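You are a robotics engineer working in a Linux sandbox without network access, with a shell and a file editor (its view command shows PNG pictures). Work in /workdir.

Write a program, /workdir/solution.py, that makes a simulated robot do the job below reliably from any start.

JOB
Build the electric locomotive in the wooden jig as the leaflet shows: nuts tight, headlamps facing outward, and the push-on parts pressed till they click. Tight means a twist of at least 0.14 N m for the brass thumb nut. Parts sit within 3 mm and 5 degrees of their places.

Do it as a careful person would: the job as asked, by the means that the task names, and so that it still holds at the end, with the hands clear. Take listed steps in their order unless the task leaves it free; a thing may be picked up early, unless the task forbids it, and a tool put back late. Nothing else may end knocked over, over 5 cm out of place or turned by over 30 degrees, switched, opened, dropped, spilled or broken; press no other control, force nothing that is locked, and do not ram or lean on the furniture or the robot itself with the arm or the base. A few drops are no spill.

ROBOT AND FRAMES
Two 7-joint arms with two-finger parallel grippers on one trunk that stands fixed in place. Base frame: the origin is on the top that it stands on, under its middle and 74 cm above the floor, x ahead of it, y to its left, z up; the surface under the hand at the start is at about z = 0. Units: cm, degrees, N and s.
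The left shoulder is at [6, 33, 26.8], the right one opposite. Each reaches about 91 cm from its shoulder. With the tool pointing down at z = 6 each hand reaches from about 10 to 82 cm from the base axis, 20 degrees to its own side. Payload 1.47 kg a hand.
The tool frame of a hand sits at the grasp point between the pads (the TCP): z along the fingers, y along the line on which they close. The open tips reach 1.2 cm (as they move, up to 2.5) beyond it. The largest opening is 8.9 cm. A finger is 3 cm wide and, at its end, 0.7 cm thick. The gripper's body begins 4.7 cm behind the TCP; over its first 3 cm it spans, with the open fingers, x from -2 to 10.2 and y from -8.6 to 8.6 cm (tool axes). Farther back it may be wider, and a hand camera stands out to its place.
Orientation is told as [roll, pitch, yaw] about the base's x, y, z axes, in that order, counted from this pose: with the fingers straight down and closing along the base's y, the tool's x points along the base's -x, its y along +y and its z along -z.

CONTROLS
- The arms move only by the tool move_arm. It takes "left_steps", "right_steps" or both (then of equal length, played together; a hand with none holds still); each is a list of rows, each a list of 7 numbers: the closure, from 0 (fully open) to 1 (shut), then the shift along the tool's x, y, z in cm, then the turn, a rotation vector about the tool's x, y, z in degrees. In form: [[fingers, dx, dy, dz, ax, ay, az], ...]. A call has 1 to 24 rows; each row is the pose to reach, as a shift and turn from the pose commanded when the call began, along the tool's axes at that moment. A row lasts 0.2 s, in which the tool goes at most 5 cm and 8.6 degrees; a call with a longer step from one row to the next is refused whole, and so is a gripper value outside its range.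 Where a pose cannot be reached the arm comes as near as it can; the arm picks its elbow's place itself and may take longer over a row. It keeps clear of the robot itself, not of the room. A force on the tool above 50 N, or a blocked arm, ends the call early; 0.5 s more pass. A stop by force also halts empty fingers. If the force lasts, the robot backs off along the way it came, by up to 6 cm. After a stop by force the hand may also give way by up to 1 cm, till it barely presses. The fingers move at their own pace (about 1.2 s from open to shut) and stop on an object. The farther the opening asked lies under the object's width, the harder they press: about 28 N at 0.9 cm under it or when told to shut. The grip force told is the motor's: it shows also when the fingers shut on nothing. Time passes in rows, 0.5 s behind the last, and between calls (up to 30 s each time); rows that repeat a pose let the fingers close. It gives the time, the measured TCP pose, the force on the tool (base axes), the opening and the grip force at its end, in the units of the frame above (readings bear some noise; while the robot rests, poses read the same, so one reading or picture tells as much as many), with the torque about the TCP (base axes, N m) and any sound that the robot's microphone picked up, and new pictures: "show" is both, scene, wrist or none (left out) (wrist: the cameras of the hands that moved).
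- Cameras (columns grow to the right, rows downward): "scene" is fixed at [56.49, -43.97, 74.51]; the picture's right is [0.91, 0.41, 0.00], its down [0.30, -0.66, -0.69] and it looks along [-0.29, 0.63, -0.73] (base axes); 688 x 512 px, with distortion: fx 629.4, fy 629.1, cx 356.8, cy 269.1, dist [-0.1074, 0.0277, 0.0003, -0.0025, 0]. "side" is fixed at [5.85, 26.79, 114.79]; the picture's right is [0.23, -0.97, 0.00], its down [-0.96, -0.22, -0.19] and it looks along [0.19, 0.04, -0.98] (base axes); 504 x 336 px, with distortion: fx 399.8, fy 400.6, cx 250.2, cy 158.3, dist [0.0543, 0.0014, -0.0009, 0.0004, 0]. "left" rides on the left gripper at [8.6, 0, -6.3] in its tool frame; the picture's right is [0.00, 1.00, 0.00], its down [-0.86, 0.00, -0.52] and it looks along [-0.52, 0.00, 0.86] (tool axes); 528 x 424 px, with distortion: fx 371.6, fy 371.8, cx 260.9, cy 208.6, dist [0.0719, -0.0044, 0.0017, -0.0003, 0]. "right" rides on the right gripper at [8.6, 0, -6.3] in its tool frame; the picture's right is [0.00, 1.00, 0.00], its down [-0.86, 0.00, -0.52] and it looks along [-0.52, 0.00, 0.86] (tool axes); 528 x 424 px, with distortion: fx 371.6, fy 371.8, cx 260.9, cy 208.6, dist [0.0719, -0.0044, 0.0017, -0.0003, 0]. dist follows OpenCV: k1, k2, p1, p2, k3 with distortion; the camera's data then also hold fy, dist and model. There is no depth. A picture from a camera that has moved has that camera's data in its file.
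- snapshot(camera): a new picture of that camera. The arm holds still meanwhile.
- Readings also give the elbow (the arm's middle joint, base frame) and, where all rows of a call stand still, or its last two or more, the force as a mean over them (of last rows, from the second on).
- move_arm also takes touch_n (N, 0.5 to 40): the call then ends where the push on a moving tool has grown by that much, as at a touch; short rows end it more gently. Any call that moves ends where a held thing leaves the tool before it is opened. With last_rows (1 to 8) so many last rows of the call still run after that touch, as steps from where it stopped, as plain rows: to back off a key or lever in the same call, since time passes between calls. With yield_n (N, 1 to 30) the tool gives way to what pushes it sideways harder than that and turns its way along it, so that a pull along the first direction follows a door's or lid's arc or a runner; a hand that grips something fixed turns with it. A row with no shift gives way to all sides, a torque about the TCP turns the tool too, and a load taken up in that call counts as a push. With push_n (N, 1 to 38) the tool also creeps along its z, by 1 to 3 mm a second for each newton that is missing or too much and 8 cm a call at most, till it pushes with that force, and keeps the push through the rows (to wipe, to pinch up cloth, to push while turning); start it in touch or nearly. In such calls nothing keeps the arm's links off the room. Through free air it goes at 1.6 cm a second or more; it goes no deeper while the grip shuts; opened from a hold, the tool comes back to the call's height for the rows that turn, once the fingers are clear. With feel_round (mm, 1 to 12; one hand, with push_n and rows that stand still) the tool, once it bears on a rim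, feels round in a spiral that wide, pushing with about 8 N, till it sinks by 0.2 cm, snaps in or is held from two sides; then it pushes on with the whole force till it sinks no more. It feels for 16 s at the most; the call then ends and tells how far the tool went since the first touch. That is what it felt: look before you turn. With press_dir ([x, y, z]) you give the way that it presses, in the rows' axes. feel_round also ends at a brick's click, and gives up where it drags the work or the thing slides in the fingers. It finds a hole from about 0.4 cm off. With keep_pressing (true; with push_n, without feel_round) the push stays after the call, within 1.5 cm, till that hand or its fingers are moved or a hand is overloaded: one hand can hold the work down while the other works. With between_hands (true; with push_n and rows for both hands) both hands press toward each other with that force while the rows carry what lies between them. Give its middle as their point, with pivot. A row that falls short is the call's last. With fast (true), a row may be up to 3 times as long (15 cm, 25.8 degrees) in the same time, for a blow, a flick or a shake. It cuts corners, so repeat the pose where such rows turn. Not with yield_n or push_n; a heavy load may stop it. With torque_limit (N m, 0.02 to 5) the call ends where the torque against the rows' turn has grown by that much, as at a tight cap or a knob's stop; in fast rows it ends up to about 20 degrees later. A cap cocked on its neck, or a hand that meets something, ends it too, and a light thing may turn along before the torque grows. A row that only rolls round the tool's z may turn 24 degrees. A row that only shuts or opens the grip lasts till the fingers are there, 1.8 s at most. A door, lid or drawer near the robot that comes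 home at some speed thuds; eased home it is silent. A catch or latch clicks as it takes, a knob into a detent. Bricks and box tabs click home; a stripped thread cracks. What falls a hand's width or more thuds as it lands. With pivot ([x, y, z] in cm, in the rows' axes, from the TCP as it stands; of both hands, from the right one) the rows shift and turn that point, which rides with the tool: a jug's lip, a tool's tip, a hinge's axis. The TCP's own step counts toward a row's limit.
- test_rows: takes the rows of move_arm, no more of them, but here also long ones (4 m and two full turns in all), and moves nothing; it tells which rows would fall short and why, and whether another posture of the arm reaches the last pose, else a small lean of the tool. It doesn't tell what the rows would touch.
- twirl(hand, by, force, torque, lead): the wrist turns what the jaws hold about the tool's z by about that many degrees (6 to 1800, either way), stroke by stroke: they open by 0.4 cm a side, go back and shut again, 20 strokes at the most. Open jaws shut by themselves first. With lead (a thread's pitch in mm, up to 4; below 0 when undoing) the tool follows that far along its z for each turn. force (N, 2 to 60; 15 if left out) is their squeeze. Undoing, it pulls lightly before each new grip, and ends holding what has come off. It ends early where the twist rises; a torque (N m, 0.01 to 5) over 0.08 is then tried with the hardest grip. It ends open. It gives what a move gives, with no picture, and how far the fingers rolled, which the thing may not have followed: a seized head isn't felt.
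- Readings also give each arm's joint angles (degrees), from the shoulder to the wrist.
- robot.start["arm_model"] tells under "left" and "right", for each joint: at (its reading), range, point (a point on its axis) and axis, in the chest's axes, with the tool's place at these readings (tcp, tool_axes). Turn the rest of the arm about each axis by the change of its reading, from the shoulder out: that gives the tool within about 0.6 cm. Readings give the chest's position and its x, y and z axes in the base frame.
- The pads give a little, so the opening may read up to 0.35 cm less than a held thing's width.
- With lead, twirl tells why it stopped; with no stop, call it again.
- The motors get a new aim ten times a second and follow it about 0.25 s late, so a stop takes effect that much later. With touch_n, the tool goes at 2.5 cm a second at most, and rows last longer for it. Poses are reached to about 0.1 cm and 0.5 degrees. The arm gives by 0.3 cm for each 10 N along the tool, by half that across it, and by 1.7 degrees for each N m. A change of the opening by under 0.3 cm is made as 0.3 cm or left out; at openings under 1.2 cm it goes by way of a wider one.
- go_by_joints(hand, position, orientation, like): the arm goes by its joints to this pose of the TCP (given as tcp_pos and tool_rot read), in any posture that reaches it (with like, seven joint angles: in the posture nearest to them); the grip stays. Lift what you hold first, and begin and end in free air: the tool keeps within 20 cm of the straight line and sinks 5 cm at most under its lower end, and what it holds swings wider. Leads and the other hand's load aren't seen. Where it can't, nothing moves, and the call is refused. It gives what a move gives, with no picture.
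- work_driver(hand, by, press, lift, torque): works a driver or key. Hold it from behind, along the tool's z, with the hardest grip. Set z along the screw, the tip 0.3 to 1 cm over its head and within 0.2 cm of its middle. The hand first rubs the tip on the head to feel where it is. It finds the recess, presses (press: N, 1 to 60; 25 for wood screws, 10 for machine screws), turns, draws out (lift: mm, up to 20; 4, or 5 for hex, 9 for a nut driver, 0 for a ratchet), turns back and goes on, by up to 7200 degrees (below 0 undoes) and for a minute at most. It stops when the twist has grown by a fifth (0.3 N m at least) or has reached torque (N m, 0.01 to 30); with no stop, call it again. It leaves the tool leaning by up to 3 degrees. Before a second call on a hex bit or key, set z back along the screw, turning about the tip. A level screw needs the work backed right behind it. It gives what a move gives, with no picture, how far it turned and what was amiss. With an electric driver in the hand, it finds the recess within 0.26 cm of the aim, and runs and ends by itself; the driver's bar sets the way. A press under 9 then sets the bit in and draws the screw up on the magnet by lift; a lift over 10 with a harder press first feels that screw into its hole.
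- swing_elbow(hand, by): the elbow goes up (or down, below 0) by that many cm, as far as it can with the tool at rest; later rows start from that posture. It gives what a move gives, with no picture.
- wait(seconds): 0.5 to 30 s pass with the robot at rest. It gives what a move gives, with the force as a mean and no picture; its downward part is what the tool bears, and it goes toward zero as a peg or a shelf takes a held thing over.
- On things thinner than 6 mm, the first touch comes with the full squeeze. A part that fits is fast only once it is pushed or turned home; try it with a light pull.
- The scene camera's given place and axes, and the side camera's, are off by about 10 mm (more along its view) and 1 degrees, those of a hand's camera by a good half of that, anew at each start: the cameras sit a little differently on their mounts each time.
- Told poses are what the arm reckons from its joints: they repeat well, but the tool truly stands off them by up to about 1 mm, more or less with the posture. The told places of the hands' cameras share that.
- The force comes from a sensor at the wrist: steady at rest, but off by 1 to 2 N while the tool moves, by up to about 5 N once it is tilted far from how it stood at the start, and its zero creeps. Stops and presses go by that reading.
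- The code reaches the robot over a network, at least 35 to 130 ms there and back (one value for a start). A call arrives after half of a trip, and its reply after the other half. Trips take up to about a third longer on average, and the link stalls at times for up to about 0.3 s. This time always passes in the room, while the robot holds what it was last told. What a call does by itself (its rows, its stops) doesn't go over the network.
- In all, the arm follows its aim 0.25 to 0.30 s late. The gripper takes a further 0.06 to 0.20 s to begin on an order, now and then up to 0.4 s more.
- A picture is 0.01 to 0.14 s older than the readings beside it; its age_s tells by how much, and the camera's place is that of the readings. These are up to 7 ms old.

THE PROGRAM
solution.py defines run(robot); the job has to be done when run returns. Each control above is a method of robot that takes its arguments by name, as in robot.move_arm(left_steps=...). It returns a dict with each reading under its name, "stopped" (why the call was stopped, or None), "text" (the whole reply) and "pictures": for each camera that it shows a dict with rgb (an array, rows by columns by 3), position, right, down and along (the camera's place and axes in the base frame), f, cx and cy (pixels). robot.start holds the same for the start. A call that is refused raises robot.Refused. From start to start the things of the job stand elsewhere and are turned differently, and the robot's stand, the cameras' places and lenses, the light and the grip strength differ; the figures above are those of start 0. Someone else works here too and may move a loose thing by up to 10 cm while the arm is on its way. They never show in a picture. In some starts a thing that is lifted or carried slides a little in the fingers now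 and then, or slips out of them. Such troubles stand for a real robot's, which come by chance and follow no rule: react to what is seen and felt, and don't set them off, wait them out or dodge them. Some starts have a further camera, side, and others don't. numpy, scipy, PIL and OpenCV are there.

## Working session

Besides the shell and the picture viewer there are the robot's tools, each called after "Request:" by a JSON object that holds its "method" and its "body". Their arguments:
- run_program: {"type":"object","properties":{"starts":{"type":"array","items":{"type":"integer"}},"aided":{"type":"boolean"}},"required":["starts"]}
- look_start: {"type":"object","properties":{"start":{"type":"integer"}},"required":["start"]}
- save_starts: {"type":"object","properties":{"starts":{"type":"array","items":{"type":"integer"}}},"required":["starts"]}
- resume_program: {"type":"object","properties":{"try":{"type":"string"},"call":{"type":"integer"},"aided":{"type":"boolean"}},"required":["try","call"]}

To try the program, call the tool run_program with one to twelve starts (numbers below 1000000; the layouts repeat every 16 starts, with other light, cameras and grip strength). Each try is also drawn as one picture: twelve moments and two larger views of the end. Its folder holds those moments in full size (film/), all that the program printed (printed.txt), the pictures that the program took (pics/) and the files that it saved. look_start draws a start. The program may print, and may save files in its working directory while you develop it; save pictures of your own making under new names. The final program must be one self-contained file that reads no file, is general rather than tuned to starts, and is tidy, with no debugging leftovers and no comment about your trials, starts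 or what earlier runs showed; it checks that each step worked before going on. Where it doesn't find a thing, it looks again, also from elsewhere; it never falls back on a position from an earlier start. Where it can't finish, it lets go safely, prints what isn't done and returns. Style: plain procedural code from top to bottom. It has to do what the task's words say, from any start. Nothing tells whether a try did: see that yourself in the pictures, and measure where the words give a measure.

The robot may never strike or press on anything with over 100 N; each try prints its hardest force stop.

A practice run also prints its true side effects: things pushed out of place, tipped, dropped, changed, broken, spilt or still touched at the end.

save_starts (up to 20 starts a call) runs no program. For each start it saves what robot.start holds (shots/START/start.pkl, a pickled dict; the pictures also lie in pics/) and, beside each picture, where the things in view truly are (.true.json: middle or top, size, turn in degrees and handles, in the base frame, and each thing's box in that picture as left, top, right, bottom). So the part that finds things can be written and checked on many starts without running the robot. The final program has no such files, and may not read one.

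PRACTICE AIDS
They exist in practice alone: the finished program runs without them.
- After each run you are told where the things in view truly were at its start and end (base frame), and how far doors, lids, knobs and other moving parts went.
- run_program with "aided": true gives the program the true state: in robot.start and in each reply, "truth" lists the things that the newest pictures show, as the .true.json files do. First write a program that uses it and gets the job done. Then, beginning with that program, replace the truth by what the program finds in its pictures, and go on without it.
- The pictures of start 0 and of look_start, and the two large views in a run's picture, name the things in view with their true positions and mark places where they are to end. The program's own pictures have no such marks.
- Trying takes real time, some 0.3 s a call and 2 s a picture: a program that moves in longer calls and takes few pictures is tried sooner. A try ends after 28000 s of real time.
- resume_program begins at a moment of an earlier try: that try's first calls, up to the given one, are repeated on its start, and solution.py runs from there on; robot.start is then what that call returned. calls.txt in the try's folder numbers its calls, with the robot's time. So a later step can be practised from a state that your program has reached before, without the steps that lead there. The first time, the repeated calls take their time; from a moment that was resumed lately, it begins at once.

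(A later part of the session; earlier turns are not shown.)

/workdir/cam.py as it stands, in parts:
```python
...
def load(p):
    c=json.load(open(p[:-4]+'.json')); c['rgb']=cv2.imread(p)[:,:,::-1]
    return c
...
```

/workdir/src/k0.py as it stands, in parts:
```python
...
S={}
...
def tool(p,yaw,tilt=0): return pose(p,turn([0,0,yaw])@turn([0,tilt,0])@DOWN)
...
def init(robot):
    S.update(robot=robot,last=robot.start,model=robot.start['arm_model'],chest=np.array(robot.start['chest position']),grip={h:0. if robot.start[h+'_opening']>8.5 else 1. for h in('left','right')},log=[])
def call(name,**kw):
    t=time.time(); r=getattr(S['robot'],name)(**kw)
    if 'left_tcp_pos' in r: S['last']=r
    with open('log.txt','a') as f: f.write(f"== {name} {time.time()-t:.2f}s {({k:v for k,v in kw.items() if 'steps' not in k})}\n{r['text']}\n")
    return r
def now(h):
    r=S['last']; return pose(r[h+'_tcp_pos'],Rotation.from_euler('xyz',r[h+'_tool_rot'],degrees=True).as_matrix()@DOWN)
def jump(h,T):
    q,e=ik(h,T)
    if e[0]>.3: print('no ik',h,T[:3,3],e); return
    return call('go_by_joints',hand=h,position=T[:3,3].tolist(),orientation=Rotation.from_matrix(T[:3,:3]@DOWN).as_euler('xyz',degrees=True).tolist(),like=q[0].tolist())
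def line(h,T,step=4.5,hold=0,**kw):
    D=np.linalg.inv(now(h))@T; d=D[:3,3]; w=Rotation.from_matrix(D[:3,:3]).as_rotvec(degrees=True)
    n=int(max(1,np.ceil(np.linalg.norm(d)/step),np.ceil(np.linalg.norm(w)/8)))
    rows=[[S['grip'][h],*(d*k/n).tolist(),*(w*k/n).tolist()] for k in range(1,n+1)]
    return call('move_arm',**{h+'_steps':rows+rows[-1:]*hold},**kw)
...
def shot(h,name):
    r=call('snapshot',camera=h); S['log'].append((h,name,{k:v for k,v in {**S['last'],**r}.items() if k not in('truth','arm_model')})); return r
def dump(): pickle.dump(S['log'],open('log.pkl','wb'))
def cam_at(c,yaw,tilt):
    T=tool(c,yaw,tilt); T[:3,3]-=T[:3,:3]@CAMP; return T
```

Request:
{"method": "run_program", "body": {"starts": [0,1,4,9]}}

```text
start 0: the program ran to its end; ended at 55 s after 38 calls; force stops 0; side effects: none; picture: runs/005_start0/film.png
truly, at the start (base frame, cm): cast chassis block middle [21.3, 32.6, 2.8], turned -82.0 degrees; red driving wheelset middle [29.3, 45.8, 1.4], turned -105.0 degrees; red driving wheelset middle [34.4, 57.9, 1.4], turned -113.0 degrees; twin-worm motor middle [19.1, 53.9, 1.0], turned 3.0 degrees; black footplate middle [42.7, 9.2, 1.1], turned 91.0 degrees; round ballast disc middle [62.4, 65.9, 0.7], turned -16.0 degrees; round ballast disc middle [49.2, 73.4, 0.7], turned 44.0 degrees; locomotive cab middle [45.4, 32.0, 2.6], turned 32.0 degrees; red bonnet middle [30.3, -6.0, 2.0], turned 168.0 degrees; red bonnet middle [34.2, 15.3, 2.0], turned -21.0 degrees; hook coupling middle [43.9, 41.9, 0.8], turned 41.0 degrees; hook coupling middle [48.5, 53.3, 0.8], turned -127.0 degrees; brass thumb nut middle [10.7, 59.7, 0.6], turned -17.0 degrees; brass thumb nut middle [37.2, 66.0, 0.6], turned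 40.0 degrees; green decoder board middle [61.2, 56.5, 0.9], turned 7.0 degrees; small loudspeaker middle [15.7, 44.7, 0.7], turned -2.0 degrees
truly, at the end (base frame, cm): cast chassis block middle [21.3, 32.6, 2.8], turned -82.0 degrees; red driving wheelset middle [29.3, 45.8, 1.4], turned -105.0 degrees; red driving wheelset middle [34.4, 57.9, 1.4], turned -113.0 degrees; twin-worm motor middle [19.1, 53.9, 1.0], turned 3.0 degrees; black footplate middle [42.7, 9.2, 1.1], turned 91.0 degrees; round ballast disc middle [62.4, 65.9, 0.7], turned -16.0 degrees; round ballast disc middle [49.2, 73.4, 0.7], turned 44.0 degrees; locomotive cab middle [45.4, 32.0, 2.6], turned 32.0 degrees; red bonnet middle [30.3, -6.0, 2.0], turned 168.0 degrees; red bonnet middle [34.2, 15.3, 2.0], turned -21.0 degrees; hook coupling middle [43.9, 41.9, 0.8], turned 41.0 degrees; hook coupling middle [48.5, 53.3, 0.8], turned -127.0 degrees; brass thumb nut middle [10.7, 59.7, 0.6], turned -17.0 degrees; brass thumb nut middle [37.2, 66.0, 0.6], turned 40.0 degrees; green decoder board middle [61.2, 56.5, 0.9], turned 7.0 degrees; small loudspeaker middle [15.7, 44.7, 0.7], turned -2.0 degrees
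/workdir/runs/005_start0 2 1798184775.4745054
left 7.7 [1.4, -26.3, -0.9, 120.3, -0.5, 86.1, -154.3] [[   0.2  -26.3    0.   120.3   -0.2   86.  -154.7]]
right 10.3 [0.8, -26.3, -0.6, 120.3, -0.1, 86.0, -154.8] [[ 1.000e-01 -2.630e+01 -0.000e+00  1.204e+02  1.000e-01  8.600e+01
  -1.550e+02]]
left 11.4 [35.74, 36.65, 37.7] [0.0, -0.1, 25.2] [8.2, -34.2, -10.1, 122.5, -5.7, 91.2, -155.1] None
left 13.2 [31.49, 41.48, 37.74] [-0.2, 0.0, 80.0] [-16.1, -39.5, -1.5, 126.4, -0.9, 93.0, -117.3] None
left 15.8 [38.13, 17.0, 37.66] [0.0, -0.1, 20.1] [26.1, -22.3, 0.3, 114.5, 0.0, 87.7, -133.5] None
left 18.1 [41.13, 35.82, 33.14] [-0.1, 20.0, 30.0] [0.3, -8.8, -9.1, 107.8, 6.0, 99.5, -158.5] None
left 20.3 [45.55, 10.17, 33.15] [0.1, 19.9, 20.1] [15.8, 7.8, 7.4, 89.9, 12.6, 97.0, -136.7] None
left 25.2 [22.68, 8.12, 34.26] [0.0, 10.0, -179.7] [60.4, -39.3, 1.8, 133.6, -7.8, 81.1, 63.1] None
left 28.2 [24.62, 33.02, 34.3] [0.1, 10.0, -179.8] [0.1, -67.7, -0.1, 146.1, 0.0, 91.7, 0.2] None
left 31.3 [26.68, 45.81, 33.69] [0.2, 15.0, 120.2] [-47.0, -44.2, 0.2, 136.1, 14.5, 92.7, -106.5] None
right 34.3 [35.89, -36.58, 37.69] [0.3, -0.2, -24.9] [8.3, -34.2, -10.2, 122.6, -5.5, 90.9, -155.4] None
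right 36.8 [31.52, -41.48, 37.69] [0.0, 0.0, -79.9] [-15.5, -39.3, -1.8, 126.3, -1.1, 93.0, -117.1] None
right 38.8 [38.08, -16.89, 37.67] [0.0, -0.1, -20.1] [26.1, -22.3, 0.4, 114.5, 0.1, 87.8, -133.3] None
right 41.0 [41.2, -35.81, 33.12] [0.2, 20.0, -30.0] [-0.2, -8.7, -8.7, 107.8, 6.1, 99.4, -158.5] None
right 42.5 [45.56, -9.82, 33.15] [-0.2, 19.9, -19.9] [15.8, 8.2, 8.0, 89.4, 12.4, 97.0, -136.3] None
right 48.1 [22.65, -7.96, 34.32] [0.2, 10.0, -180.0] [60.0, -39.0, 2.3, 133.3, -7.5, 81.2, 62.7] None
right 50.4 [24.62, -33.05, 34.29] [0.0, 10.1, -180.0] [-0.1, -67.8, -0.1, 146.1, 0.0, 91.6, -0.1] None
right 53.4 [26.64, -45.84, 33.7] [0.0, 15.2, -119.9] [-46.6, -44.3, -0.1, 136.1, 14.4, 92.6, -106.7] None
1798184847.2858257

start 1: the program ran to its end; ended at 50 s after 38 calls; force stops 0; side effects: none; picture: runs/005_start1/film.png
truly, at the start (base frame, cm): cast chassis block middle [30.4, 0.0, 2.8], turned -111.0 degrees; red driving wheelset middle [21.7, 16.8, 1.4], turned -74.0 degrees; red driving wheelset middle [19.6, 23.5, 1.4], turned -105.0 degrees; twin-worm motor middle [19.8, 10.6, 1.0], turned 171.0 degrees; black footplate middle [32.2, -26.5, 1.1], turned -105.0 degrees; round ballast disc middle [35.0, 44.9, 0.7], turned 159.0 degrees; round ballast disc middle [28.3, 18.1, 0.7], turned 54.0 degrees; locomotive cab middle [14.1, 1.0, 2.6], turned 125.0 degrees; red bonnet middle [21.6, -22.8, 2.0], turned 108.0 degrees; red bonnet middle [13.6, -44.6, 2.0], turned -161.0 degrees; hook coupling middle [12.2, -9.7, 0.8], turned 97.0 degrees; hook coupling middle [10.7, 16.9, 0.8], turned 136.0 degrees; brass thumb nut middle [11.1, 12.5, 0.6], turned 86.0 degrees; brass thumb nut middle [40.4, 13.7, 0.6], turned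 -41.0 degrees; green decoder board middle [39.4, 34.8, 0.9], turned -174.0 degrees; small loudspeaker middle [-0.1, 15.9, 0.7], turned 30.0 degrees
truly, at the end (base frame, cm): cast chassis block middle [30.4, 0.0, 2.8], turned -111.0 degrees; red driving wheelset middle [21.7, 16.8, 1.4], turned -74.0 degrees; red driving wheelset middle [19.6, 23.5, 1.4], turned -105.0 degrees; twin-worm motor middle [19.8, 10.6, 1.0], turned 171.0 degrees; black footplate middle [32.2, -26.5, 1.1], turned -105.0 degrees; round ballast disc middle [35.0, 44.9, 0.7], turned 159.0 degrees; round ballast disc middle [28.3, 18.1, 0.7], turned 54.0 degrees; locomotive cab middle [14.1, 1.0, 2.6], turned 125.0 degrees; red bonnet middle [21.6, -22.8, 2.0], turned 108.0 degrees; red bonnet middle [13.6, -44.6, 2.0], turned -161.0 degrees; hook coupling middle [12.2, -9.7, 0.8], turned 97.0 degrees; hook coupling middle [10.7, 16.9, 0.8], turned 136.0 degrees; brass thumb nut middle [11.1, 12.5, 0.6], turned 86.0 degrees; brass thumb nut middle [40.4, 13.7, 0.6], turned -41.0 degrees; green decoder board middle [39.4, 34.8, 0.9], turned -174.0 degrees; small loudspeaker middle [-0.1, 15.9, 0.7], turned 30.0 degrees
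/workdir/runs/005_start1 2 1798184774.1126575
left 4.0 [0.9, -26.5, -0.7, 120.7, -0.4, 85.8, -154.8] [[ 1.000e-01 -2.660e+01 -1.000e-01  1.207e+02 -2.000e-01  8.580e+01
  -1.550e+02]]
right 10.6 [2.1, -26.1, -1.6, 120.2, -0.7, 86.1, -154.1] [[ 1.000e-01 -2.610e+01  0.000e+00  1.202e+02 -0.000e+00  8.610e+01
  -1.548e+02]]
left 11.6 [35.79, 36.67, 37.68] [-0.2, -0.1, 25.0] [8.4, -34.3, -10.3, 122.7, -5.7, 91.0, -155.2] None
left 13.2 [31.5, 41.48, 37.65] [-0.1, -0.1, 80.0] [-15.9, -39.5, -1.5, 126.4, -1.0, 92.9, -117.2] None
left 15.0 [38.09, 16.87, 37.69] [0.0, -0.1, 19.9] [26.4, -22.3, 0.3, 114.4, 0.0, 87.8, -133.5] None
left 17.1 [41.11, 35.89, 33.13] [0.0, 20.1, 30.0] [-0.1, -8.7, -8.8, 107.7, 6.0, 99.6, -158.6] None
left 18.4 [45.53, 9.74, 33.19] [0.1, 19.9, 19.8] [15.9, 8.2, 7.9, 89.4, 12.5, 97.0, -136.4] None
left 23.3 [22.69, 7.9, 34.29] [-0.1, 10.1, 179.8] [60.1, -39.0, 2.3, 133.4, -7.6, 80.9, 62.6] None
left 25.4 [24.6, 32.91, 34.35] [0.1, 10.0, -179.8] [-0.1, -67.7, 0.2, 146.0, 0.2, 91.7, 0.2] None
left 28.3 [26.65, 45.71, 33.74] [0.0, 14.8, 120.0] [-46.7, -44.5, 0.3, 136.2, 14.4, 92.7, -106.4] None
right 31.8 [35.78, -36.64, 37.73] [0.1, -0.2, -25.1] [8.3, -34.3, -10.2, 122.6, -5.7, 91.0, -155.2] None
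right 33.4 [31.45, -41.49, 37.71] [0.1, 0.0, -79.9] [-15.8, -39.5, -1.7, 126.3, -1.0, 93.1, -117.2] None
right 35.2 [38.09, -16.86, 37.72] [0.0, -0.1, -20.1] [26.0, -22.2, 0.6, 114.3, 0.2, 87.9, -133.4] None
right 36.7 [41.12, -35.99, 33.11] [-0.1, 20.1, -30.2] [-0.9, -8.6, -8.1, 107.7, 6.0, 99.6, -158.6] None
right 38.0 [45.58, -9.91, 33.14] [-0.1, 20.0, -19.9] [22.1, 8.1, 0.8, 89.4, 13.4, 97.3, -137.3] None
right 42.7 [22.67, -7.98, 34.32] [0.0, 10.2, -179.8] [59.9, -39.2, 2.4, 133.5, -7.5, 81.0, 62.5] None
right 44.8 [24.56, -33.02, 34.29] [0.0, 10.0, 180.0] [-0.1, -67.8, 0.0, 146.1, 0.0, 91.7, -0.1] None
right 47.7 [26.65, -45.77, 33.71] [-0.1, 15.1, -120.1] [-46.8, -44.4, 0.1, 136.1, 14.5, 92.6, -106.5] None
1798184839.4308035

start 4: the program ran to its end; ended at 52 s after 38 calls; force stops 0; side effects: none; picture: runs/005_start4/film.png
truly, at the start (base frame, cm): cast chassis block middle [45.0, 4.0, 2.8], turned -93.0 degrees; red driving wheelset middle [18.8, 3.5, 1.4], turned -98.0 degrees; red driving wheelset middle [32.6, 17.1, 1.4], turned -70.0 degrees; twin-worm motor middle [21.8, 16.1, 1.0], turned 142.0 degrees; black footplate middle [40.8, -22.2, 1.1], turned -89.0 degrees; round ballast disc middle [30.5, 23.9, 0.7], turned 97.0 degrees; round ballast disc middle [13.8, 14.7, 0.7], turned 69.0 degrees; locomotive cab middle [24.6, -7.0, 2.6], turned 80.0 degrees; red bonnet middle [50.2, -46.6, 2.0], turned -110.0 degrees; red bonnet middle [35.8, -39.6, 2.0], turned -152.0 degrees; hook coupling middle [62.0, 21.6, 0.8], turned 61.0 degrees; hook coupling middle [35.4, 35.5, 0.8], turned 109.0 degrees; brass thumb nut middle [18.8, 26.3, 0.6], turned -41.0 degrees; brass thumb nut middle [39.3, 14.5, 0.6], turned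 153.0 degrees; green decoder board middle [24.4, 2.6, 0.9], turned 169.0 degrees; grey cab roof middle [62.6, -39.1, 1.4], turned -167.0 degrees
truly, at the end (base frame, cm): cast chassis block middle [45.0, 4.0, 2.8], turned -93.0 degrees; red driving wheelset middle [18.8, 3.5, 1.4], turned -98.0 degrees; red driving wheelset middle [32.6, 17.1, 1.4], turned -70.0 degrees; twin-worm motor middle [21.8, 16.1, 1.0], turned 142.0 degrees; black footplate middle [40.8, -22.2, 1.1], turned -89.0 degrees; round ballast disc middle [30.5, 23.9, 0.7], turned 97.0 degrees; round ballast disc middle [13.8, 14.7, 0.7], turned 69.0 degrees; locomotive cab middle [24.6, -7.0, 2.6], turned 80.0 degrees; red bonnet middle [50.2, -46.6, 2.0], turned -110.0 degrees; red bonnet middle [35.8, -39.6, 2.0], turned -152.0 degrees; hook coupling middle [62.0, 21.6, 0.8], turned 61.0 degrees; hook coupling middle [35.4, 35.5, 0.8], turned 109.0 degrees; brass thumb nut middle [18.8, 26.3, 0.6], turned -41.0 degrees; brass thumb nut middle [39.3, 14.5, 0.6], turned 153.0 degrees; green decoder board middle [24.4, 2.6, 0.9], turned 169.0 degrees; small loudspeaker middle [48.0, 30.1, 0.7], turned 22.0 degrees
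/workdir/runs/005_start4 2 1798184772.7954848
left 3.7 [0.9, -26.5, -0.7, 120.6, -0.3, 85.8, -154.7] [[ 1.000e-01 -2.660e+01 -1.000e-01  1.207e+02  0.000e+00  8.580e+01
  -1.550e+02]]
right 10.6 [1.0, -26.5, -0.6, 120.5, -0.5, 85.8, -154.8] [[ 2.000e-01 -2.640e+01 -1.000e-01  1.206e+02 -3.000e-01  8.580e+01
  -1.550e+02]]
left 11.6 [35.78, 36.61, 37.68] [-0.1, -0.1, 25.0] [8.2, -34.2, -10.1, 122.6, -5.6, 91.1, -155.3] None
left 13.2 [31.49, 41.45, 37.73] [-0.2, 0.0, 80.4] [-16.0, -39.6, -1.5, 126.4, -0.9, 93.0, -116.8] None
left 15.7 [38.1, 16.96, 37.73] [0.0, 0.2, 19.9] [26.3, -22.2, 0.1, 114.2, 0.2, 88.0, -133.8] None
left 17.2 [41.14, 36.12, 33.17] [0.0, 20.1, 29.8] [-0.8, -8.5, -8.4, 107.5, 5.9, 99.8, -159.0] None
left 18.6 [45.49, 9.96, 33.15] [0.0, 19.9, 20.0] [15.2, 7.9, 8.3, 89.8, 12.6, 96.9, -136.5] None
left 24.1 [22.62, 8.01, 34.27] [-0.1, 9.8, 179.8] [59.9, -39.1, 2.3, 133.4, -7.3, 81.2, 62.4] None
left 26.2 [24.65, 33.04, 34.27] [0.1, 10.2, 180.0] [0.1, -67.9, -0.2, 146.2, 0.0, 91.5, 0.0] None
left 29.1 [26.64, 45.75, 33.65] [0.0, 15.0, 120.1] [-46.6, -44.5, 0.0, 136.3, 14.4, 92.5, -106.4] None
right 31.9 [35.71, -36.66, 37.7] [0.1, -0.1, -24.9] [8.4, -34.4, -10.3, 122.7, -5.7, 91.1, -155.4] None
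right 33.5 [31.45, -41.48, 37.7] [0.2, 0.0, -79.9] [-15.8, -39.6, -1.6, 126.5, -1.0, 93.0, -117.2] None
right 36.0 [38.13, -17.0, 37.71] [0.0, 0.0, -20.0] [25.9, -22.2, 0.4, 114.3, 0.1, 87.9, -133.7] None
right 38.2 [41.17, -35.91, 33.1] [-0.1, 19.8, -30.1] [-1.3, -8.8, -7.6, 107.9, 6.0, 99.3, -158.5] None
right 39.5 [45.61, -9.88, 33.17] [-0.5, 19.9, -20.1] [20.8, 8.3, 2.4, 89.1, 12.9, 97.4, -136.7] None
right 44.3 [22.62, -7.94, 34.27] [-0.2, 9.9, 180.0] [60.0, -39.2, 2.3, 133.5, -7.3, 80.9, 62.7] None
right 46.4 [24.63, -32.99, 34.26] [0.0, 9.9, 179.9] [-0.1, -67.7, 0.1, 146.1, 0.1, 91.7, 0.0] None
right 49.3 [26.65, -45.7, 33.69] [-0.2, 15.0, -120.1] [-46.2, -44.4, -0.1, 136.2, 14.3, 92.6, -106.1] None
1798184842.3739164

start 9: the program ran to its end; ended at 51 s after 38 calls; force stops 0; side effects: none; picture: runs/005_start9/film.png
truly, at the start (base frame, cm): cast chassis block middle [10.3, 57.4, 2.8], turned -39.0 degrees; red driving wheelset middle [25.2, 64.0, 1.4], turned -87.0 degrees; red driving wheelset middle [17.2, 70.7, 1.4], turned -77.0 degrees; twin-worm motor middle [64.5, 83.4, 1.0], turned -85.0 degrees; black footplate middle [39.5, 38.8, 1.1], turned -110.0 degrees; round ballast disc middle [40.1, 89.0, 0.7], turned 44.0 degrees; round ballast disc middle [61.8, 71.8, 0.7], turned -37.0 degrees; locomotive cab middle [41.0, 58.3, 2.6], turned -73.0 degrees; red bonnet middle [22.2, 6.7, 2.0], turned 178.0 degrees; red bonnet middle [33.4, 13.3, 2.0], turned -38.0 degrees; hook coupling middle [23.9, 46.6, 0.8], turned 57.0 degrees; hook coupling middle [40.0, 75.6, 0.8], turned 130.0 degrees; brass thumb nut middle [53.5, 80.4, 0.6], turned -67.0 degrees; brass thumb nut middle [46.2, 67.8, 0.6], turned -162.0 degrees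; green decoder board middle [40.3, 68.8, 0.9], turned 162.0 degrees; small loudspeaker middle [27.1, 58.5, 0.7], turned -113.0 degrees
truly, at the end (base frame, cm): cast chassis block middle [10.3, 57.4, 2.8], turned -39.0 degrees; red driving wheelset middle [25.2, 64.0, 1.4], turned -87.0 degrees; red driving wheelset middle [17.2, 70.7, 1.4], turned -77.0 degrees; twin-worm motor middle [64.5, 83.4, 1.0], turned -85.0 degrees; black footplate middle [39.5, 38.8, 1.1], turned -110.0 degrees; round ballast disc middle [40.1, 89.0, 0.7], turned 44.0 degrees; round ballast disc middle [61.8, 71.8, 0.7], turned -37.0 degrees; locomotive cab middle [41.0, 58.3, 2.6], turned -73.0 degrees; red bonnet middle [22.2, 6.7, 2.0], turned 178.0 degrees; red bonnet middle [33.4, 13.3, 2.0], turned -38.0 degrees; hook coupling middle [23.9, 46.6, 0.8], turned 57.0 degrees; hook coupling middle [40.0, 75.6, 0.8], turned 130.0 degrees; brass thumb nut middle [53.5, 80.4, 0.6], turned -67.0 degrees; brass thumb nut middle [46.2, 67.8, 0.6], turned -162.0 degrees; green decoder board middle [40.3, 68.8, 0.9], turned 162.0 degrees; small loudspeaker middle [27.1, 58.5, 0.7], turned -113.0 degrees
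/workdir/runs/005_start9 2 1798184771.51585
left 8.3 [1.7, -26.5, -1.2, 120.6, -0.6, 85.8, -154.2] [[   0.2  -26.5    0.   120.6   -0.2   85.8 -154.7]]
right 10.1 [0.5, -26.3, -0.6, 120.4, 0.0, 85.9, -154.9] [[ 1.000e-01 -2.630e+01 -4.000e-01  1.204e+02  2.000e-01  8.600e+01
  -1.551e+02]]
left 11.2 [35.72, 36.67, 37.67] [-0.1, -0.2, 25.2] [8.3, -34.4, -10.2, 122.8, -5.8, 91.0, -155.1] None
left 12.8 [31.5, 41.42, 37.66] [-0.1, 0.2, 80.1] [-15.7, -39.4, -1.7, 126.3, -0.9, 93.1, -117.0] None
left 15.3 [38.06, 16.98, 37.71] [0.0, -0.1, 20.3] [26.1, -22.4, 0.4, 114.5, 0.1, 87.8, -133.3] None
left 17.5 [41.16, 35.89, 33.14] [0.0, 19.9, 29.8] [-0.4, -8.8, -8.4, 107.8, 5.9, 99.4, -158.7] None
left 19.6 [45.65, 10.09, 33.15] [0.0, 20.0, 20.0] [15.3, 8.1, 8.0, 89.5, 12.5, 97.0, -136.6] None
left 25.1 [22.59, 7.99, 34.32] [-0.1, 10.0, 179.8] [60.2, -39.1, 2.2, 133.4, -7.6, 81.1, 62.6] None
left 27.2 [24.63, 33.07, 34.26] [0.1, 10.0, 180.0] [-0.1, -67.7, -0.1, 146.1, 0.0, 91.7, -0.2] None
left 30.2 [26.68, 45.76, 33.66] [0.2, 15.0, 120.1] [-46.8, -44.2, 0.2, 136.1, 14.5, 92.6, -106.5] None
right 33.0 [35.81, -36.68, 37.64] [0.1, -0.3, -25.1] [8.5, -34.4, -10.3, 122.8, -5.8, 90.8, -155.0] None
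right 34.6 [31.48, -41.46, 37.7] [-0.2, 0.0, -80.1] [-15.9, -39.3, -1.5, 126.1, -1.0, 93.2, -117.0] None
right 36.5 [38.06, -16.91, 37.67] [0.1, 0.1, -20.0] [26.1, -22.3, 0.3, 114.4, 0.2, 87.8, -133.6] None
right 37.9 [41.13, -36.09, 33.11] [0.0, 20.3, -30.2] [-0.4, -8.4, -8.9, 107.6, 6.0, 99.8, -158.8] None
right 39.2 [45.52, -9.87, 33.09] [-0.4, 20.0, -20.2] [15.7, 8.2, 8.0, 89.5, 12.4, 97.1, -136.1] None
right 44.0 [22.62, -8.05, 34.29] [-0.1, 10.0, 180.0] [60.1, -39.4, 2.2, 133.6, -7.5, 81.0, 62.7] None
right 46.1 [24.58, -33.02, 34.28] [0.0, 10.0, 179.9] [-0.1, -67.8, 0.0, 146.1, 0.0, 91.7, 0.1] None
right 49.0 [26.65, -45.79, 33.71] [0.1, 15.1, -120.2] [-46.6, -44.4, -0.1, 136.2, 14.5, 92.5, -106.4] None
1798184838.7802117
```

```bash
ls /workdir/runs
```

```text
002_start5
003_start5
004_start5
005_start0
005_start1
005_start4
005_start9
```

```bash
cd /workdir
head -c 2500 runs/005_start1/log.txt | tail -c 1500; grep '^==' runs/005_start1/log.txt | cut -c1-30 | sed -n 5,12p | tr '\n' ' '; cat > t.py <<'E'
import pickle, numpy as np, cv2
L=pickle.load(open('runs/005_start1/log.pkl','rb'))
ims=[r['pictures'][h]['rgb'][:,:,::-1] for h,n,r in L]
cv2.imwrite('v/a.png',cv2.resize(np.vstack([np.hstack(ims[4*k:4*k+4]) for k in range(4)]),None,fx=.9,fy=.9,interpolation=cv2.INTER_AREA))
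E
python3 t.py
```

```text
0, 74.8, -2.8, 89.1, -134.7]
left_elbow: [16.19, 24.59, 53.5]
right_tcp_pos: [39.53, -50.42, 35.96]
right_tool_rot: [0.0, 0.0, 0.0]
right_ft_force: [0.2, -0.2, 0.2]
right_ft_torque: [0.03, 0.03, -0.01]
right_opening: 8.88
right_gripper_force: 0.0
right_joint angles: [-64.2, -22.5, 29.0, 114.3, 10.7, 85.7, 142.1]
right_elbow: [5.22, -25.6, 55.6]
right joints allow a turn about the tool's z of: [90.0, -330.0]
chest position: [-0.01, -0.01, 26.81]
chest axes: [[1.0, 0.0, 0.0], [0.0, 1.0, 0.0], [0.0, 0.0, 1.0]]
== go_by_joints 1.64s {'hand': 'left', 'position': [40.0, 33.0, 36.0], 'orientation': [0.0, 0.0, 25.0], 'like': [0.02371821284035669, -26.359219397214257, -0.03341925261666897, 120.45554193050188, -0.00995774013198179, 85.90757952772968, -155.0047705521129]}
time_s: 4.0
left_tcp_pos: [39.91, 33.09, 35.94]
left_tool_rot: [0.1, -0.1, 25.0]
left_ft_force: [0.3, 0.1, -0.3]
left_ft_torque: [-0.02, 0.04, 0.0]
left_opening: 8.88
left_gripper_force: 0.0
left_joint angles: [0.9, -26.5, -0.7, 120.7, -0.4, 85.8, -154.8]
left_elbow: [-2.41, 33.19, 55.42]
right_tcp_pos: [39.55, -50.38, 35.95]
right_tool_rot: [0.0, 0.1, 0.1]
right_ft_force: [0.0, -0.1, 0.0]
right_ft_torque: [0.01, 0.0, -0.01]
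right_opening: 8.88
right_gripper_force: 0.1
right_joint angles: [-64.2, -22.5, 29.1, 114.3, 10.7, 85.8, 142.2]
right_elbow: [5.3, -25.61, 55.59]
chest position: [-0.01, -0.01, 26.81]
chest axes: [[1.0, 0.0002, 0.0], [-0.0002, 1.0, 0.0], [0.0, 0.0, 1.0]]
== go_by_joints 5.07s {'hand': 'right', 'pos== go_by_joints 1.60s {'hand': == snapshot 0.93s {'camera': ' == go_by_joints 1.22s {'hand': == snapshot 1.10s {'camera': ' == go_by_joints 1.47s {'hand': == snapshot 1.11s {'camera': ' == go_by_joints 1.35s {'hand': == snapshot 1.67s {'camera': ' 
```

View /workdir/v/a.png

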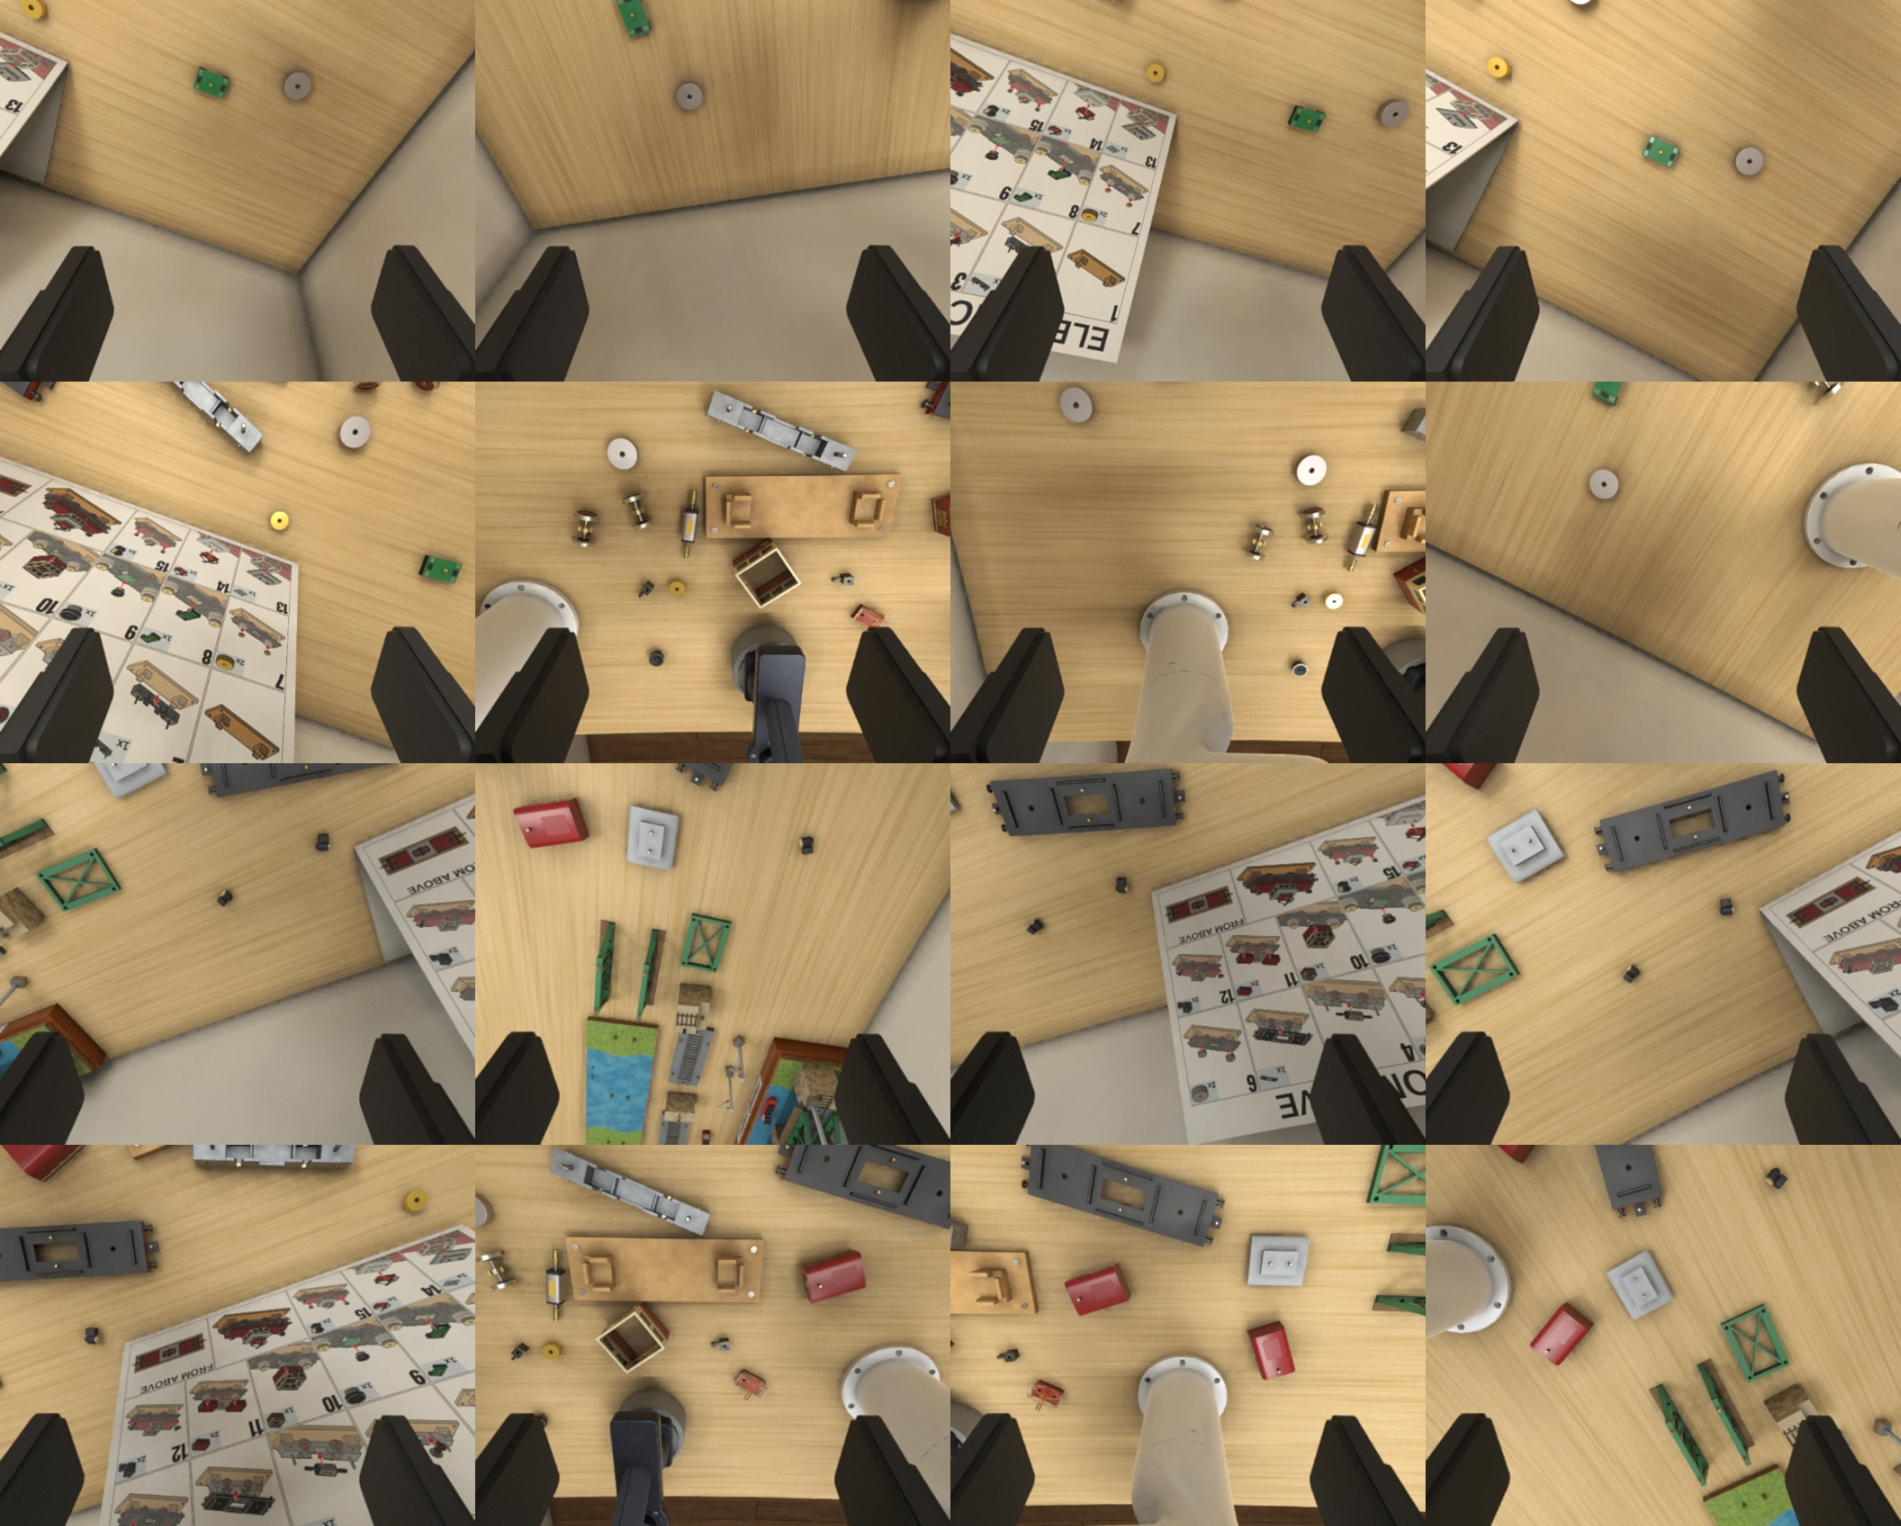

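```bash
cd /workdir; cat src/k0.py > solution.py; cat >> solution.py <<'E'
def grip(h,w,**kw):
    S['grip'][h]=float(np.clip(1-w/8.9,0,1)); return call('move_arm',**{h+'_steps':[[S['grip'][h],0,0,0,0,0,0]]},**kw)
def run(robot):
    init(robot)
    for h,s in (('left',1),('right',-1)):
        T=now(h); T[2,3]=36; line(h,T)
    jump('left',tool([36,14,24],90))
    jump('right',cam_at([36,-18,33],90,-55))
    for w in (8.9,1.5):
        grip('left',w)
        for yaw in (90,180):
            jump('left',tool([36,14,24],yaw)); call('wait',seconds=.5); shot('right',f'grip{w}_{yaw}')
    jump('right',tool([40,-33,36],-25))
    # touches
    spot=np.array([36,62.])
    for w,tilt in ((1.5,0),(1.5,15),(1.5,30),(1.5,45),(1.5,-15),(1.5,-30),(1.5,-45),(0,0),(4,0),(6.5,0),(8.9,0)):
        r=grip('left',w); 
        T=tool([*spot,8],90,tilt)
        if S['last']['left_tcp_pos'][2]>15: jump('left',tool([*spot,24],90))
        line('left',T); T[2,3]=3.6 if w<8 else 2.2; line('left',T,hold=1); T[2,3]=0.5
        r=line('left',T,step=.15,touch_n=2); a=(r['left_tcp_pos'],r['left_ft_force'],r['stopped'])
        r=call('wait',seconds=.5)
        print(w,tilt,r['left_opening'],a[:2],r['left_tcp_pos'][2],r['left_ft_force'],r['left_tool_rot'])
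        T=now('left'); T[2,3]=8; line('left',T)
    print(a[2])
    for k in range(4):
        T=tool([36+k,60-k,8],90+7*k); r=line('left',T); e=[(np.array(r['left_tcp_pos'])-T[:3,3]).round(2).tolist()]
        r=call('wait',seconds=.5); e.append((np.array(r['left_tcp_pos'])-T[:3,3]).round(2).tolist()+r['left_tool_rot'])
        for i in range(2):
            r=line('left',T,hold=1); e.append((np.array(r['left_tcp_pos'])-T[:3,3]).round(2).tolist()+r['left_tool_rot'])
        print(e)
    for w in (8.9,6,4,2.5,1.2,0):
        r=grip('left',w); shot('left',f'own{w}'); print(w,r['left_opening'],r['time_s'],end='; ')
    dump()
E
python3 -c "
import json
print([ (t['name'],t['size']) for t in json.load(open('shots/4/pics/000_scene.true.json'))['things'] if 'roof' in t['name']])"
```

```text
[('grey cab roof', [6.6, 5.8, 2.7])]
```

Request:
{"method": "run_program", "body": {"starts": [5]}}

```text
start 5: the program crashed; ended at 53 s after 36 calls; force stops 0; side effects: none; picture: runs/006_start5/film.png
truly, at the start (base frame, cm): cast chassis block middle [40.4, 29.5, 2.8], turned -83.0 degrees; red driving wheelset middle [36.8, 16.0, 1.4], turned -66.0 degrees; red driving wheelset middle [17.3, 35.4, 1.4], turned -125.0 degrees; twin-worm motor middle [19.1, -0.5, 1.0], turned 112.0 degrees; black footplate middle [40.4, -5.3, 1.1], turned -85.0 degrees; round ballast disc middle [51.4, 45.0, 0.7], turned 52.0 degrees; round ballast disc middle [5.6, 43.8, 0.7], turned 169.0 degrees; locomotive cab middle [38.0, -37.3, 2.6], turned 159.0 degrees; red bonnet middle [15.8, -23.9, 2.0], turned 21.0 degrees; red bonnet middle [31.2, -9.5, 2.0], turned -39.0 degrees; hook coupling middle [29.6, 28.7, 0.8], turned -61.0 degrees; hook coupling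 middle [25.4, 39.2, 0.8], turned -132.0 degrees; brass thumb nut middle [26.7, 34.0, 0.6], turned -10.0 degrees; brass thumb nut middle [32.3, 49.1, 0.6], turned -79.0 degrees; green decoder board middle [20.0, 41.9, 0.9], turned -9.0 degrees; small loudspeaker middle [17.9, 9.9, 0.7], turned -154.0 degrees
truly, at the end (base frame, cm): cast chassis block middle [40.4, 29.5, 2.8], turned -83.0 degrees; red driving wheelset middle [36.8, 16.0, 1.4], turned -66.0 degrees; red driving wheelset middle [17.3, 35.4, 1.4], turned -125.0 degrees; twin-worm motor middle [19.1, -0.5, 1.0], turned 112.0 degrees; black footplate middle [40.4, -5.3, 1.1], turned -85.0 degrees; round ballast disc middle [51.4, 45.0, 0.7], turned 52.0 degrees; round ballast disc middle [5.6, 43.8, 0.7], turned 169.0 degrees; locomotive cab middle [38.0, -37.3, 2.6], turned 159.0 degrees; red bonnet middle [15.8, -23.9, 2.0], turned 21.0 degrees; red bonnet middle [31.2, -9.5, 2.0], turned -39.0 degrees; hook coupling middle [29.6, 28.7, 0.8], turned -61.0 degrees; hook coupling middle [25.4, 39.2, 0.8], turned -132.0 degrees; brass thumb nut middle [26.7, 34.0, 0.6], turned -10.0 degrees; brass thumb nut middle [32.3, 49.1, 0.6], turned -79.0 degrees; green decoder board middle [20.0, 41.9, 0.9], turned -9.0 degrees; small loudspeaker middle [17.9, 9.9, 0.7], turned -154.0 degrees
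1.5 0 1.47 ([36.03, 62.0, 2.54], [0.2, 0.4, 0.1]) 2.54 [0.2, 0.4, 0.0] [0.1, -0.1, 89.8]
1.5 15 1.44 ([35.95, 62.04, 2.83], [-0.5, -0.2, 1.0]) 2.83 [-0.4, 0.0, 0.8] [0.0, 14.8, 90.2]
Traceback (most recent call last):
  File "solution.py", line 86, in run
    r=line('left',T,step=.15,touch_n=2); a=(r['left_tcp_pos'],r['left_ft_force'],r['stopped'])
  File "solution.py", line 59, in line
    return call('move_arm',**{h+'_steps':rows+rows[-1:]*hold},**kw)
  File "solution.py", line 45, in call
    t=time.time(); r=getattr(S['robot'],name)(**kw)
                     ~~~~~~~~~~~~~~~~~~~~~~~~^^^^^^
Refused: the rows must be a list of 1 to 24 entries
```

```bash
cd /workdir; sed -i 's/step=.15,touch_n=2/step=.2,touch_n=2/; s/T\[2,3\]=0.5$/T[2,3]=1/' solution.py; sed -i 's/((1.5,0),(1.5,15),(1.5,30),(1.5,45),(1.5,-15),(1.5,-30),(1.5,-45),/((1.5,0),(1.5,30),(1.5,45),(1.5,60),(1.5,30),(1.5,-15),(1.5,-45),/; s/3.6 if w<8/3.9 if w<8/' solution.py; grep -n "touch_n\|for w,tilt" solution.py; sed -i 's/spot=np.array(\[36,62.\])/spot=np.array([38,54.])/; s/T=tool(\[\*spot,8\],90,tilt)/T=tool([*spot,8],90 if tilt<=0 else 270,tilt)/' solution.py; python3 - <<'E'
s=open('/workdir/solution.py').read()
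s=s.replace("if S['last']['left_tcp_pos'][2]>15: jump('left',tool([*spot,24],90))","U=T.copy(); U[2,3]=14; jump('left',U)")
s=s.replace("90 if tilt<=0 else 270,tilt)","90 if tilt>=0 else 270,tilt)").replace("spot=np.array([38,54.])","spot=np.array([36,56.])").replace("(1.5,60),(1.5,30),","")
open('/workdir/solution.py','w').write(s)
E
```

```text
81:    for w,tilt in ((1.5,0),(1.5,30),(1.5,45),(1.5,60),(1.5,30),(1.5,-15),(1.5,-45),(0,0),(4,0),(6.5,0),(8.9,0)):
86:        r=line('left',T,step=.2,touch_n=2); a=(r['left_tcp_pos'],r['left_ft_force'],r['stopped'])
```

Request:
{"method": "run_program", "body": {"starts": [2]}}

```text
start 2: the program crashed; ended at 2 s after 3 calls; force stops 0; side effects: none; picture: runs/007_start2/film.png
truly, at the start (base frame, cm): cast chassis block middle [38.8, 43.6, 2.8], turned 112.0 degrees; red driving wheelset middle [30.6, 49.8, 1.4], turned -77.0 degrees; red driving wheelset middle [23.7, 50.6, 1.4], turned -89.0 degrees; twin-worm motor middle [11.0, 51.3, 1.0], turned 88.0 degrees; black footplate middle [43.1, 18.1, 1.1], turned -96.0 degrees; round ballast disc middle [13.7, 61.3, 0.7], turned 42.0 degrees; round ballast disc middle [47.0, 46.2, 0.7], turned 86.0 degrees; locomotive cab middle [23.3, 32.3, 2.6], turned 110.0 degrees; red bonnet middle [33.1, 16.7, 2.0], turned 131.0 degrees; red bonnet middle [25.7, 3.7, 2.0], turned -122.0 degrees; hook coupling middle [25.8, 38.6, 0.8], turned -168.0 degrees; hook coupling middle [28.0, 44.6, 0.8], turned -44.0 degrees; brass thumb nut middle [47.3, 53.7, 0.6], turned 20.0 degrees; brass thumb nut middle [50.9, 73.6, 0.6], turned 46.0 degrees; green decoder board middle [26.5, 59.8, 0.9], turned -105.0 degrees; small loudspeaker middle [47.3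, 64.8, 0.7], turned -87.0 degrees
truly, at the end (base frame, cm): cast chassis block middle [38.8, 43.6, 2.8], turned 112.0 degrees; red driving wheelset middle [30.6, 49.8, 1.4], turned -77.0 degrees; red driving wheelset middle [23.7, 50.6, 1.4], turned -89.0 degrees; twin-worm motor middle [11.0, 51.3, 1.0], turned 88.0 degrees; black footplate middle [43.1, 18.1, 1.1], turned -96.0 degrees; round ballast disc middle [13.7, 61.3, 0.7], turned 42.0 degrees; round ballast disc middle [47.0, 46.2, 0.7], turned 86.0 degrees; locomotive cab middle [23.3, 32.3, 2.6], turned 110.0 degrees; red bonnet middle [33.1, 16.7, 2.0], turned 131.0 degrees; red bonnet middle [25.7, 3.7, 2.0], turned -122.0 degrees; hook coupling middle [25.8, 38.6, 0.8], turned -168.0 degrees; hook coupling middle [28.0, 44.6, 0.8], turned -44.0 degrees; brass thumb nut middle [47.3, 53.7, 0.6], turned 20.0 degrees; brass thumb nut middle [50.9, 73.6, 0.6], turned 46.0 degrees; green decoder board middle [26.5, 59.8, 0.9], turned -105.0 degrees; small loudspeaker middle [47.3, 64.8, 0.7], turned -87.0 degrees
Traceback (most recent call last):
  File "solution.py", line 72, in run
    jump('left',tool([36,14,24],90))
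    ~~~~^^^^^^^^^^^^^^^^^^^^^^^^^^^^
  File "solution.py", line 54, in jump
    return call('go_by_joints',hand=h,position=T[:3,3].tolist(),orientation=Rotation.from_matrix(T[:3,:3]@DOWN).as_euler('xyz',degrees=True).tolist(),like=q[0].tolist())
  File "solution.py", line 45, in call
    t=time.time(); r=getattr(S['robot'],name)(**kw)
                     ~~~~~~~~~~~~~~~~~~~~~~~~^^^^^^
Refused: it found no way there; nothing moved
```

```bash
cd /workdir; python3 - <<'E'
s=open('/workdir/solution.py').read()
s=s.replace("90 if tilt>=0 else 270,tilt)","180 if tilt>=0 else 60,tilt)").replace("spot=np.array([36,56.])","spot=np.array([36,60.])").replace("(1.5,-45),","(1.5,-30),").replace("180 if tilt>=0","135 if tilt>=0").replace("(1.5,45),","")
s=s.replace("else 60,","else -90,")
open('/workdir/solution.py','w').write(s)
E
sed -n 78,90p solution.py
```

```text
    jump('right',tool([40,-33,36],-25))
    # touches
    spot=np.array([36,60.])
    for w,tilt in ((1.5,0),(1.5,30),(1.5,-15),(1.5,-30),(0,0),(4,0),(6.5,0),(8.9,0)):
        r=grip('left',w); 
        T=tool([*spot,8],135 if tilt>=0 else -90,tilt)
        U=T.copy(); U[2,3]=14; jump('left',U)
        line('left',T); T[2,3]=3.9 if w<8 else 2.2; line('left',T,hold=1); T[2,3]=1
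        r=line('left',T,step=.2,touch_n=2); a=(r['left_tcp_pos'],r['left_ft_force'],r['stopped'])
        r=call('wait',seconds=.5)
        print(w,tilt,r['left_opening'],a[:2],r['left_tcp_pos'][2],r['left_ft_force'],r['left_tool_rot'])
        T=now('left'); T[2,3]=8; line('left',T)
    print(a[2])
```

Request:
{"method": "run_program", "body": {"starts": [5]}}

```text
start 5: the program crashed; ended at 46 s after 31 calls; force stops 0; side effects: none; picture: runs/008_start5/film.png
truly, at the start (base frame, cm): cast chassis block middle [40.4, 29.5, 2.8], turned -83.0 degrees; red driving wheelset middle [36.8, 16.0, 1.4], turned -66.0 degrees; red driving wheelset middle [17.3, 35.4, 1.4], turned -125.0 degrees; twin-worm motor middle [19.1, -0.5, 1.0], turned 112.0 degrees; black footplate middle [40.4, -5.3, 1.1], turned -85.0 degrees; round ballast disc middle [51.4, 45.0, 0.7], turned 52.0 degrees; round ballast disc middle [5.6, 43.8, 0.7], turned 169.0 degrees; locomotive cab middle [38.0, -37.3, 2.6], turned 159.0 degrees; red bonnet middle [15.8, -23.9, 2.0], turned 21.0 degrees; red bonnet middle [31.2, -9.5, 2.0], turned -39.0 degrees; hook coupling middle [29.6, 28.7, 0.8], turned -61.0 degrees; hook coupling middle [25.4, 39.2, 0.8], turned -132.0 degrees; brass thumb nut middle [26.7, 34.0, 0.6], turned -10.0 degrees; brass thumb nut middle [32.3, 49.1, 0.6], turned -79.0 degrees; green decoder board middle [20.0, 41.9, 0.9], turned -9.0 degrees; small loudspeaker middle [17.9, 9.9, 0.7], turned -154.0 degrees
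truly, at the end (base frame, cm): cast chassis block middle [40.4, 29.5, 2.8], turned -83.0 degrees; red driving wheelset middle [36.8, 16.0, 1.4], turned -66.0 degrees; red driving wheelset middle [17.3, 35.4, 1.4], turned -125.0 degrees; twin-worm motor middle [19.1, -0.5, 1.0], turned 112.0 degrees; black footplate middle [40.4, -5.3, 1.1], turned -85.0 degrees; round ballast disc middle [51.4, 45.0, 0.7], turned 52.0 degrees; round ballast disc middle [5.6, 43.8, 0.7], turned 169.0 degrees; locomotive cab middle [38.0, -37.3, 2.6], turned 159.0 degrees; red bonnet middle [15.8, -23.9, 2.0], turned 21.0 degrees; red bonnet middle [31.2, -9.5, 2.0], turned -39.0 degrees; hook coupling middle [29.6, 28.7, 0.8], turned -61.0 degrees; hook coupling middle [25.4, 39.2, 0.8], turned -132.0 degrees; brass thumb nut middle [26.7, 34.0, 0.6], turned -10.0 degrees; brass thumb nut middle [32.3, 49.1, 0.6], turned -79.0 degrees; green decoder board middle [20.0, 41.9, 0.9], turned -9.0 degrees; small loudspeaker middle [17.9, 9.9, 0.7], turned -154.0 degrees
1.5 0 1.44 ([36.06, 60.06, 2.53], [0.2, 0.2, 0.2]) 2.53 [0.2, 0.4, 0.0] [0.0, 0.1, 135.0]
Traceback (most recent call last):
  File "solution.py", line 86, in run
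    r=line('left',T,step=.2,touch_n=2); a=(r['left_tcp_pos'],r['left_ft_force'],r['stopped'])
  File "solution.py", line 59, in line
    return call('move_arm',**{h+'_steps':rows+rows[-1:]*hold},**kw)
  File "solution.py", line 45, in call
    t=time.time(); r=getattr(S['robot'],name)(**kw)
                     ~~~~~~~~~~~~~~~~~~~~~~~~^^^^^^
Refused: the rows must be a list of 1 to 24 entries
```

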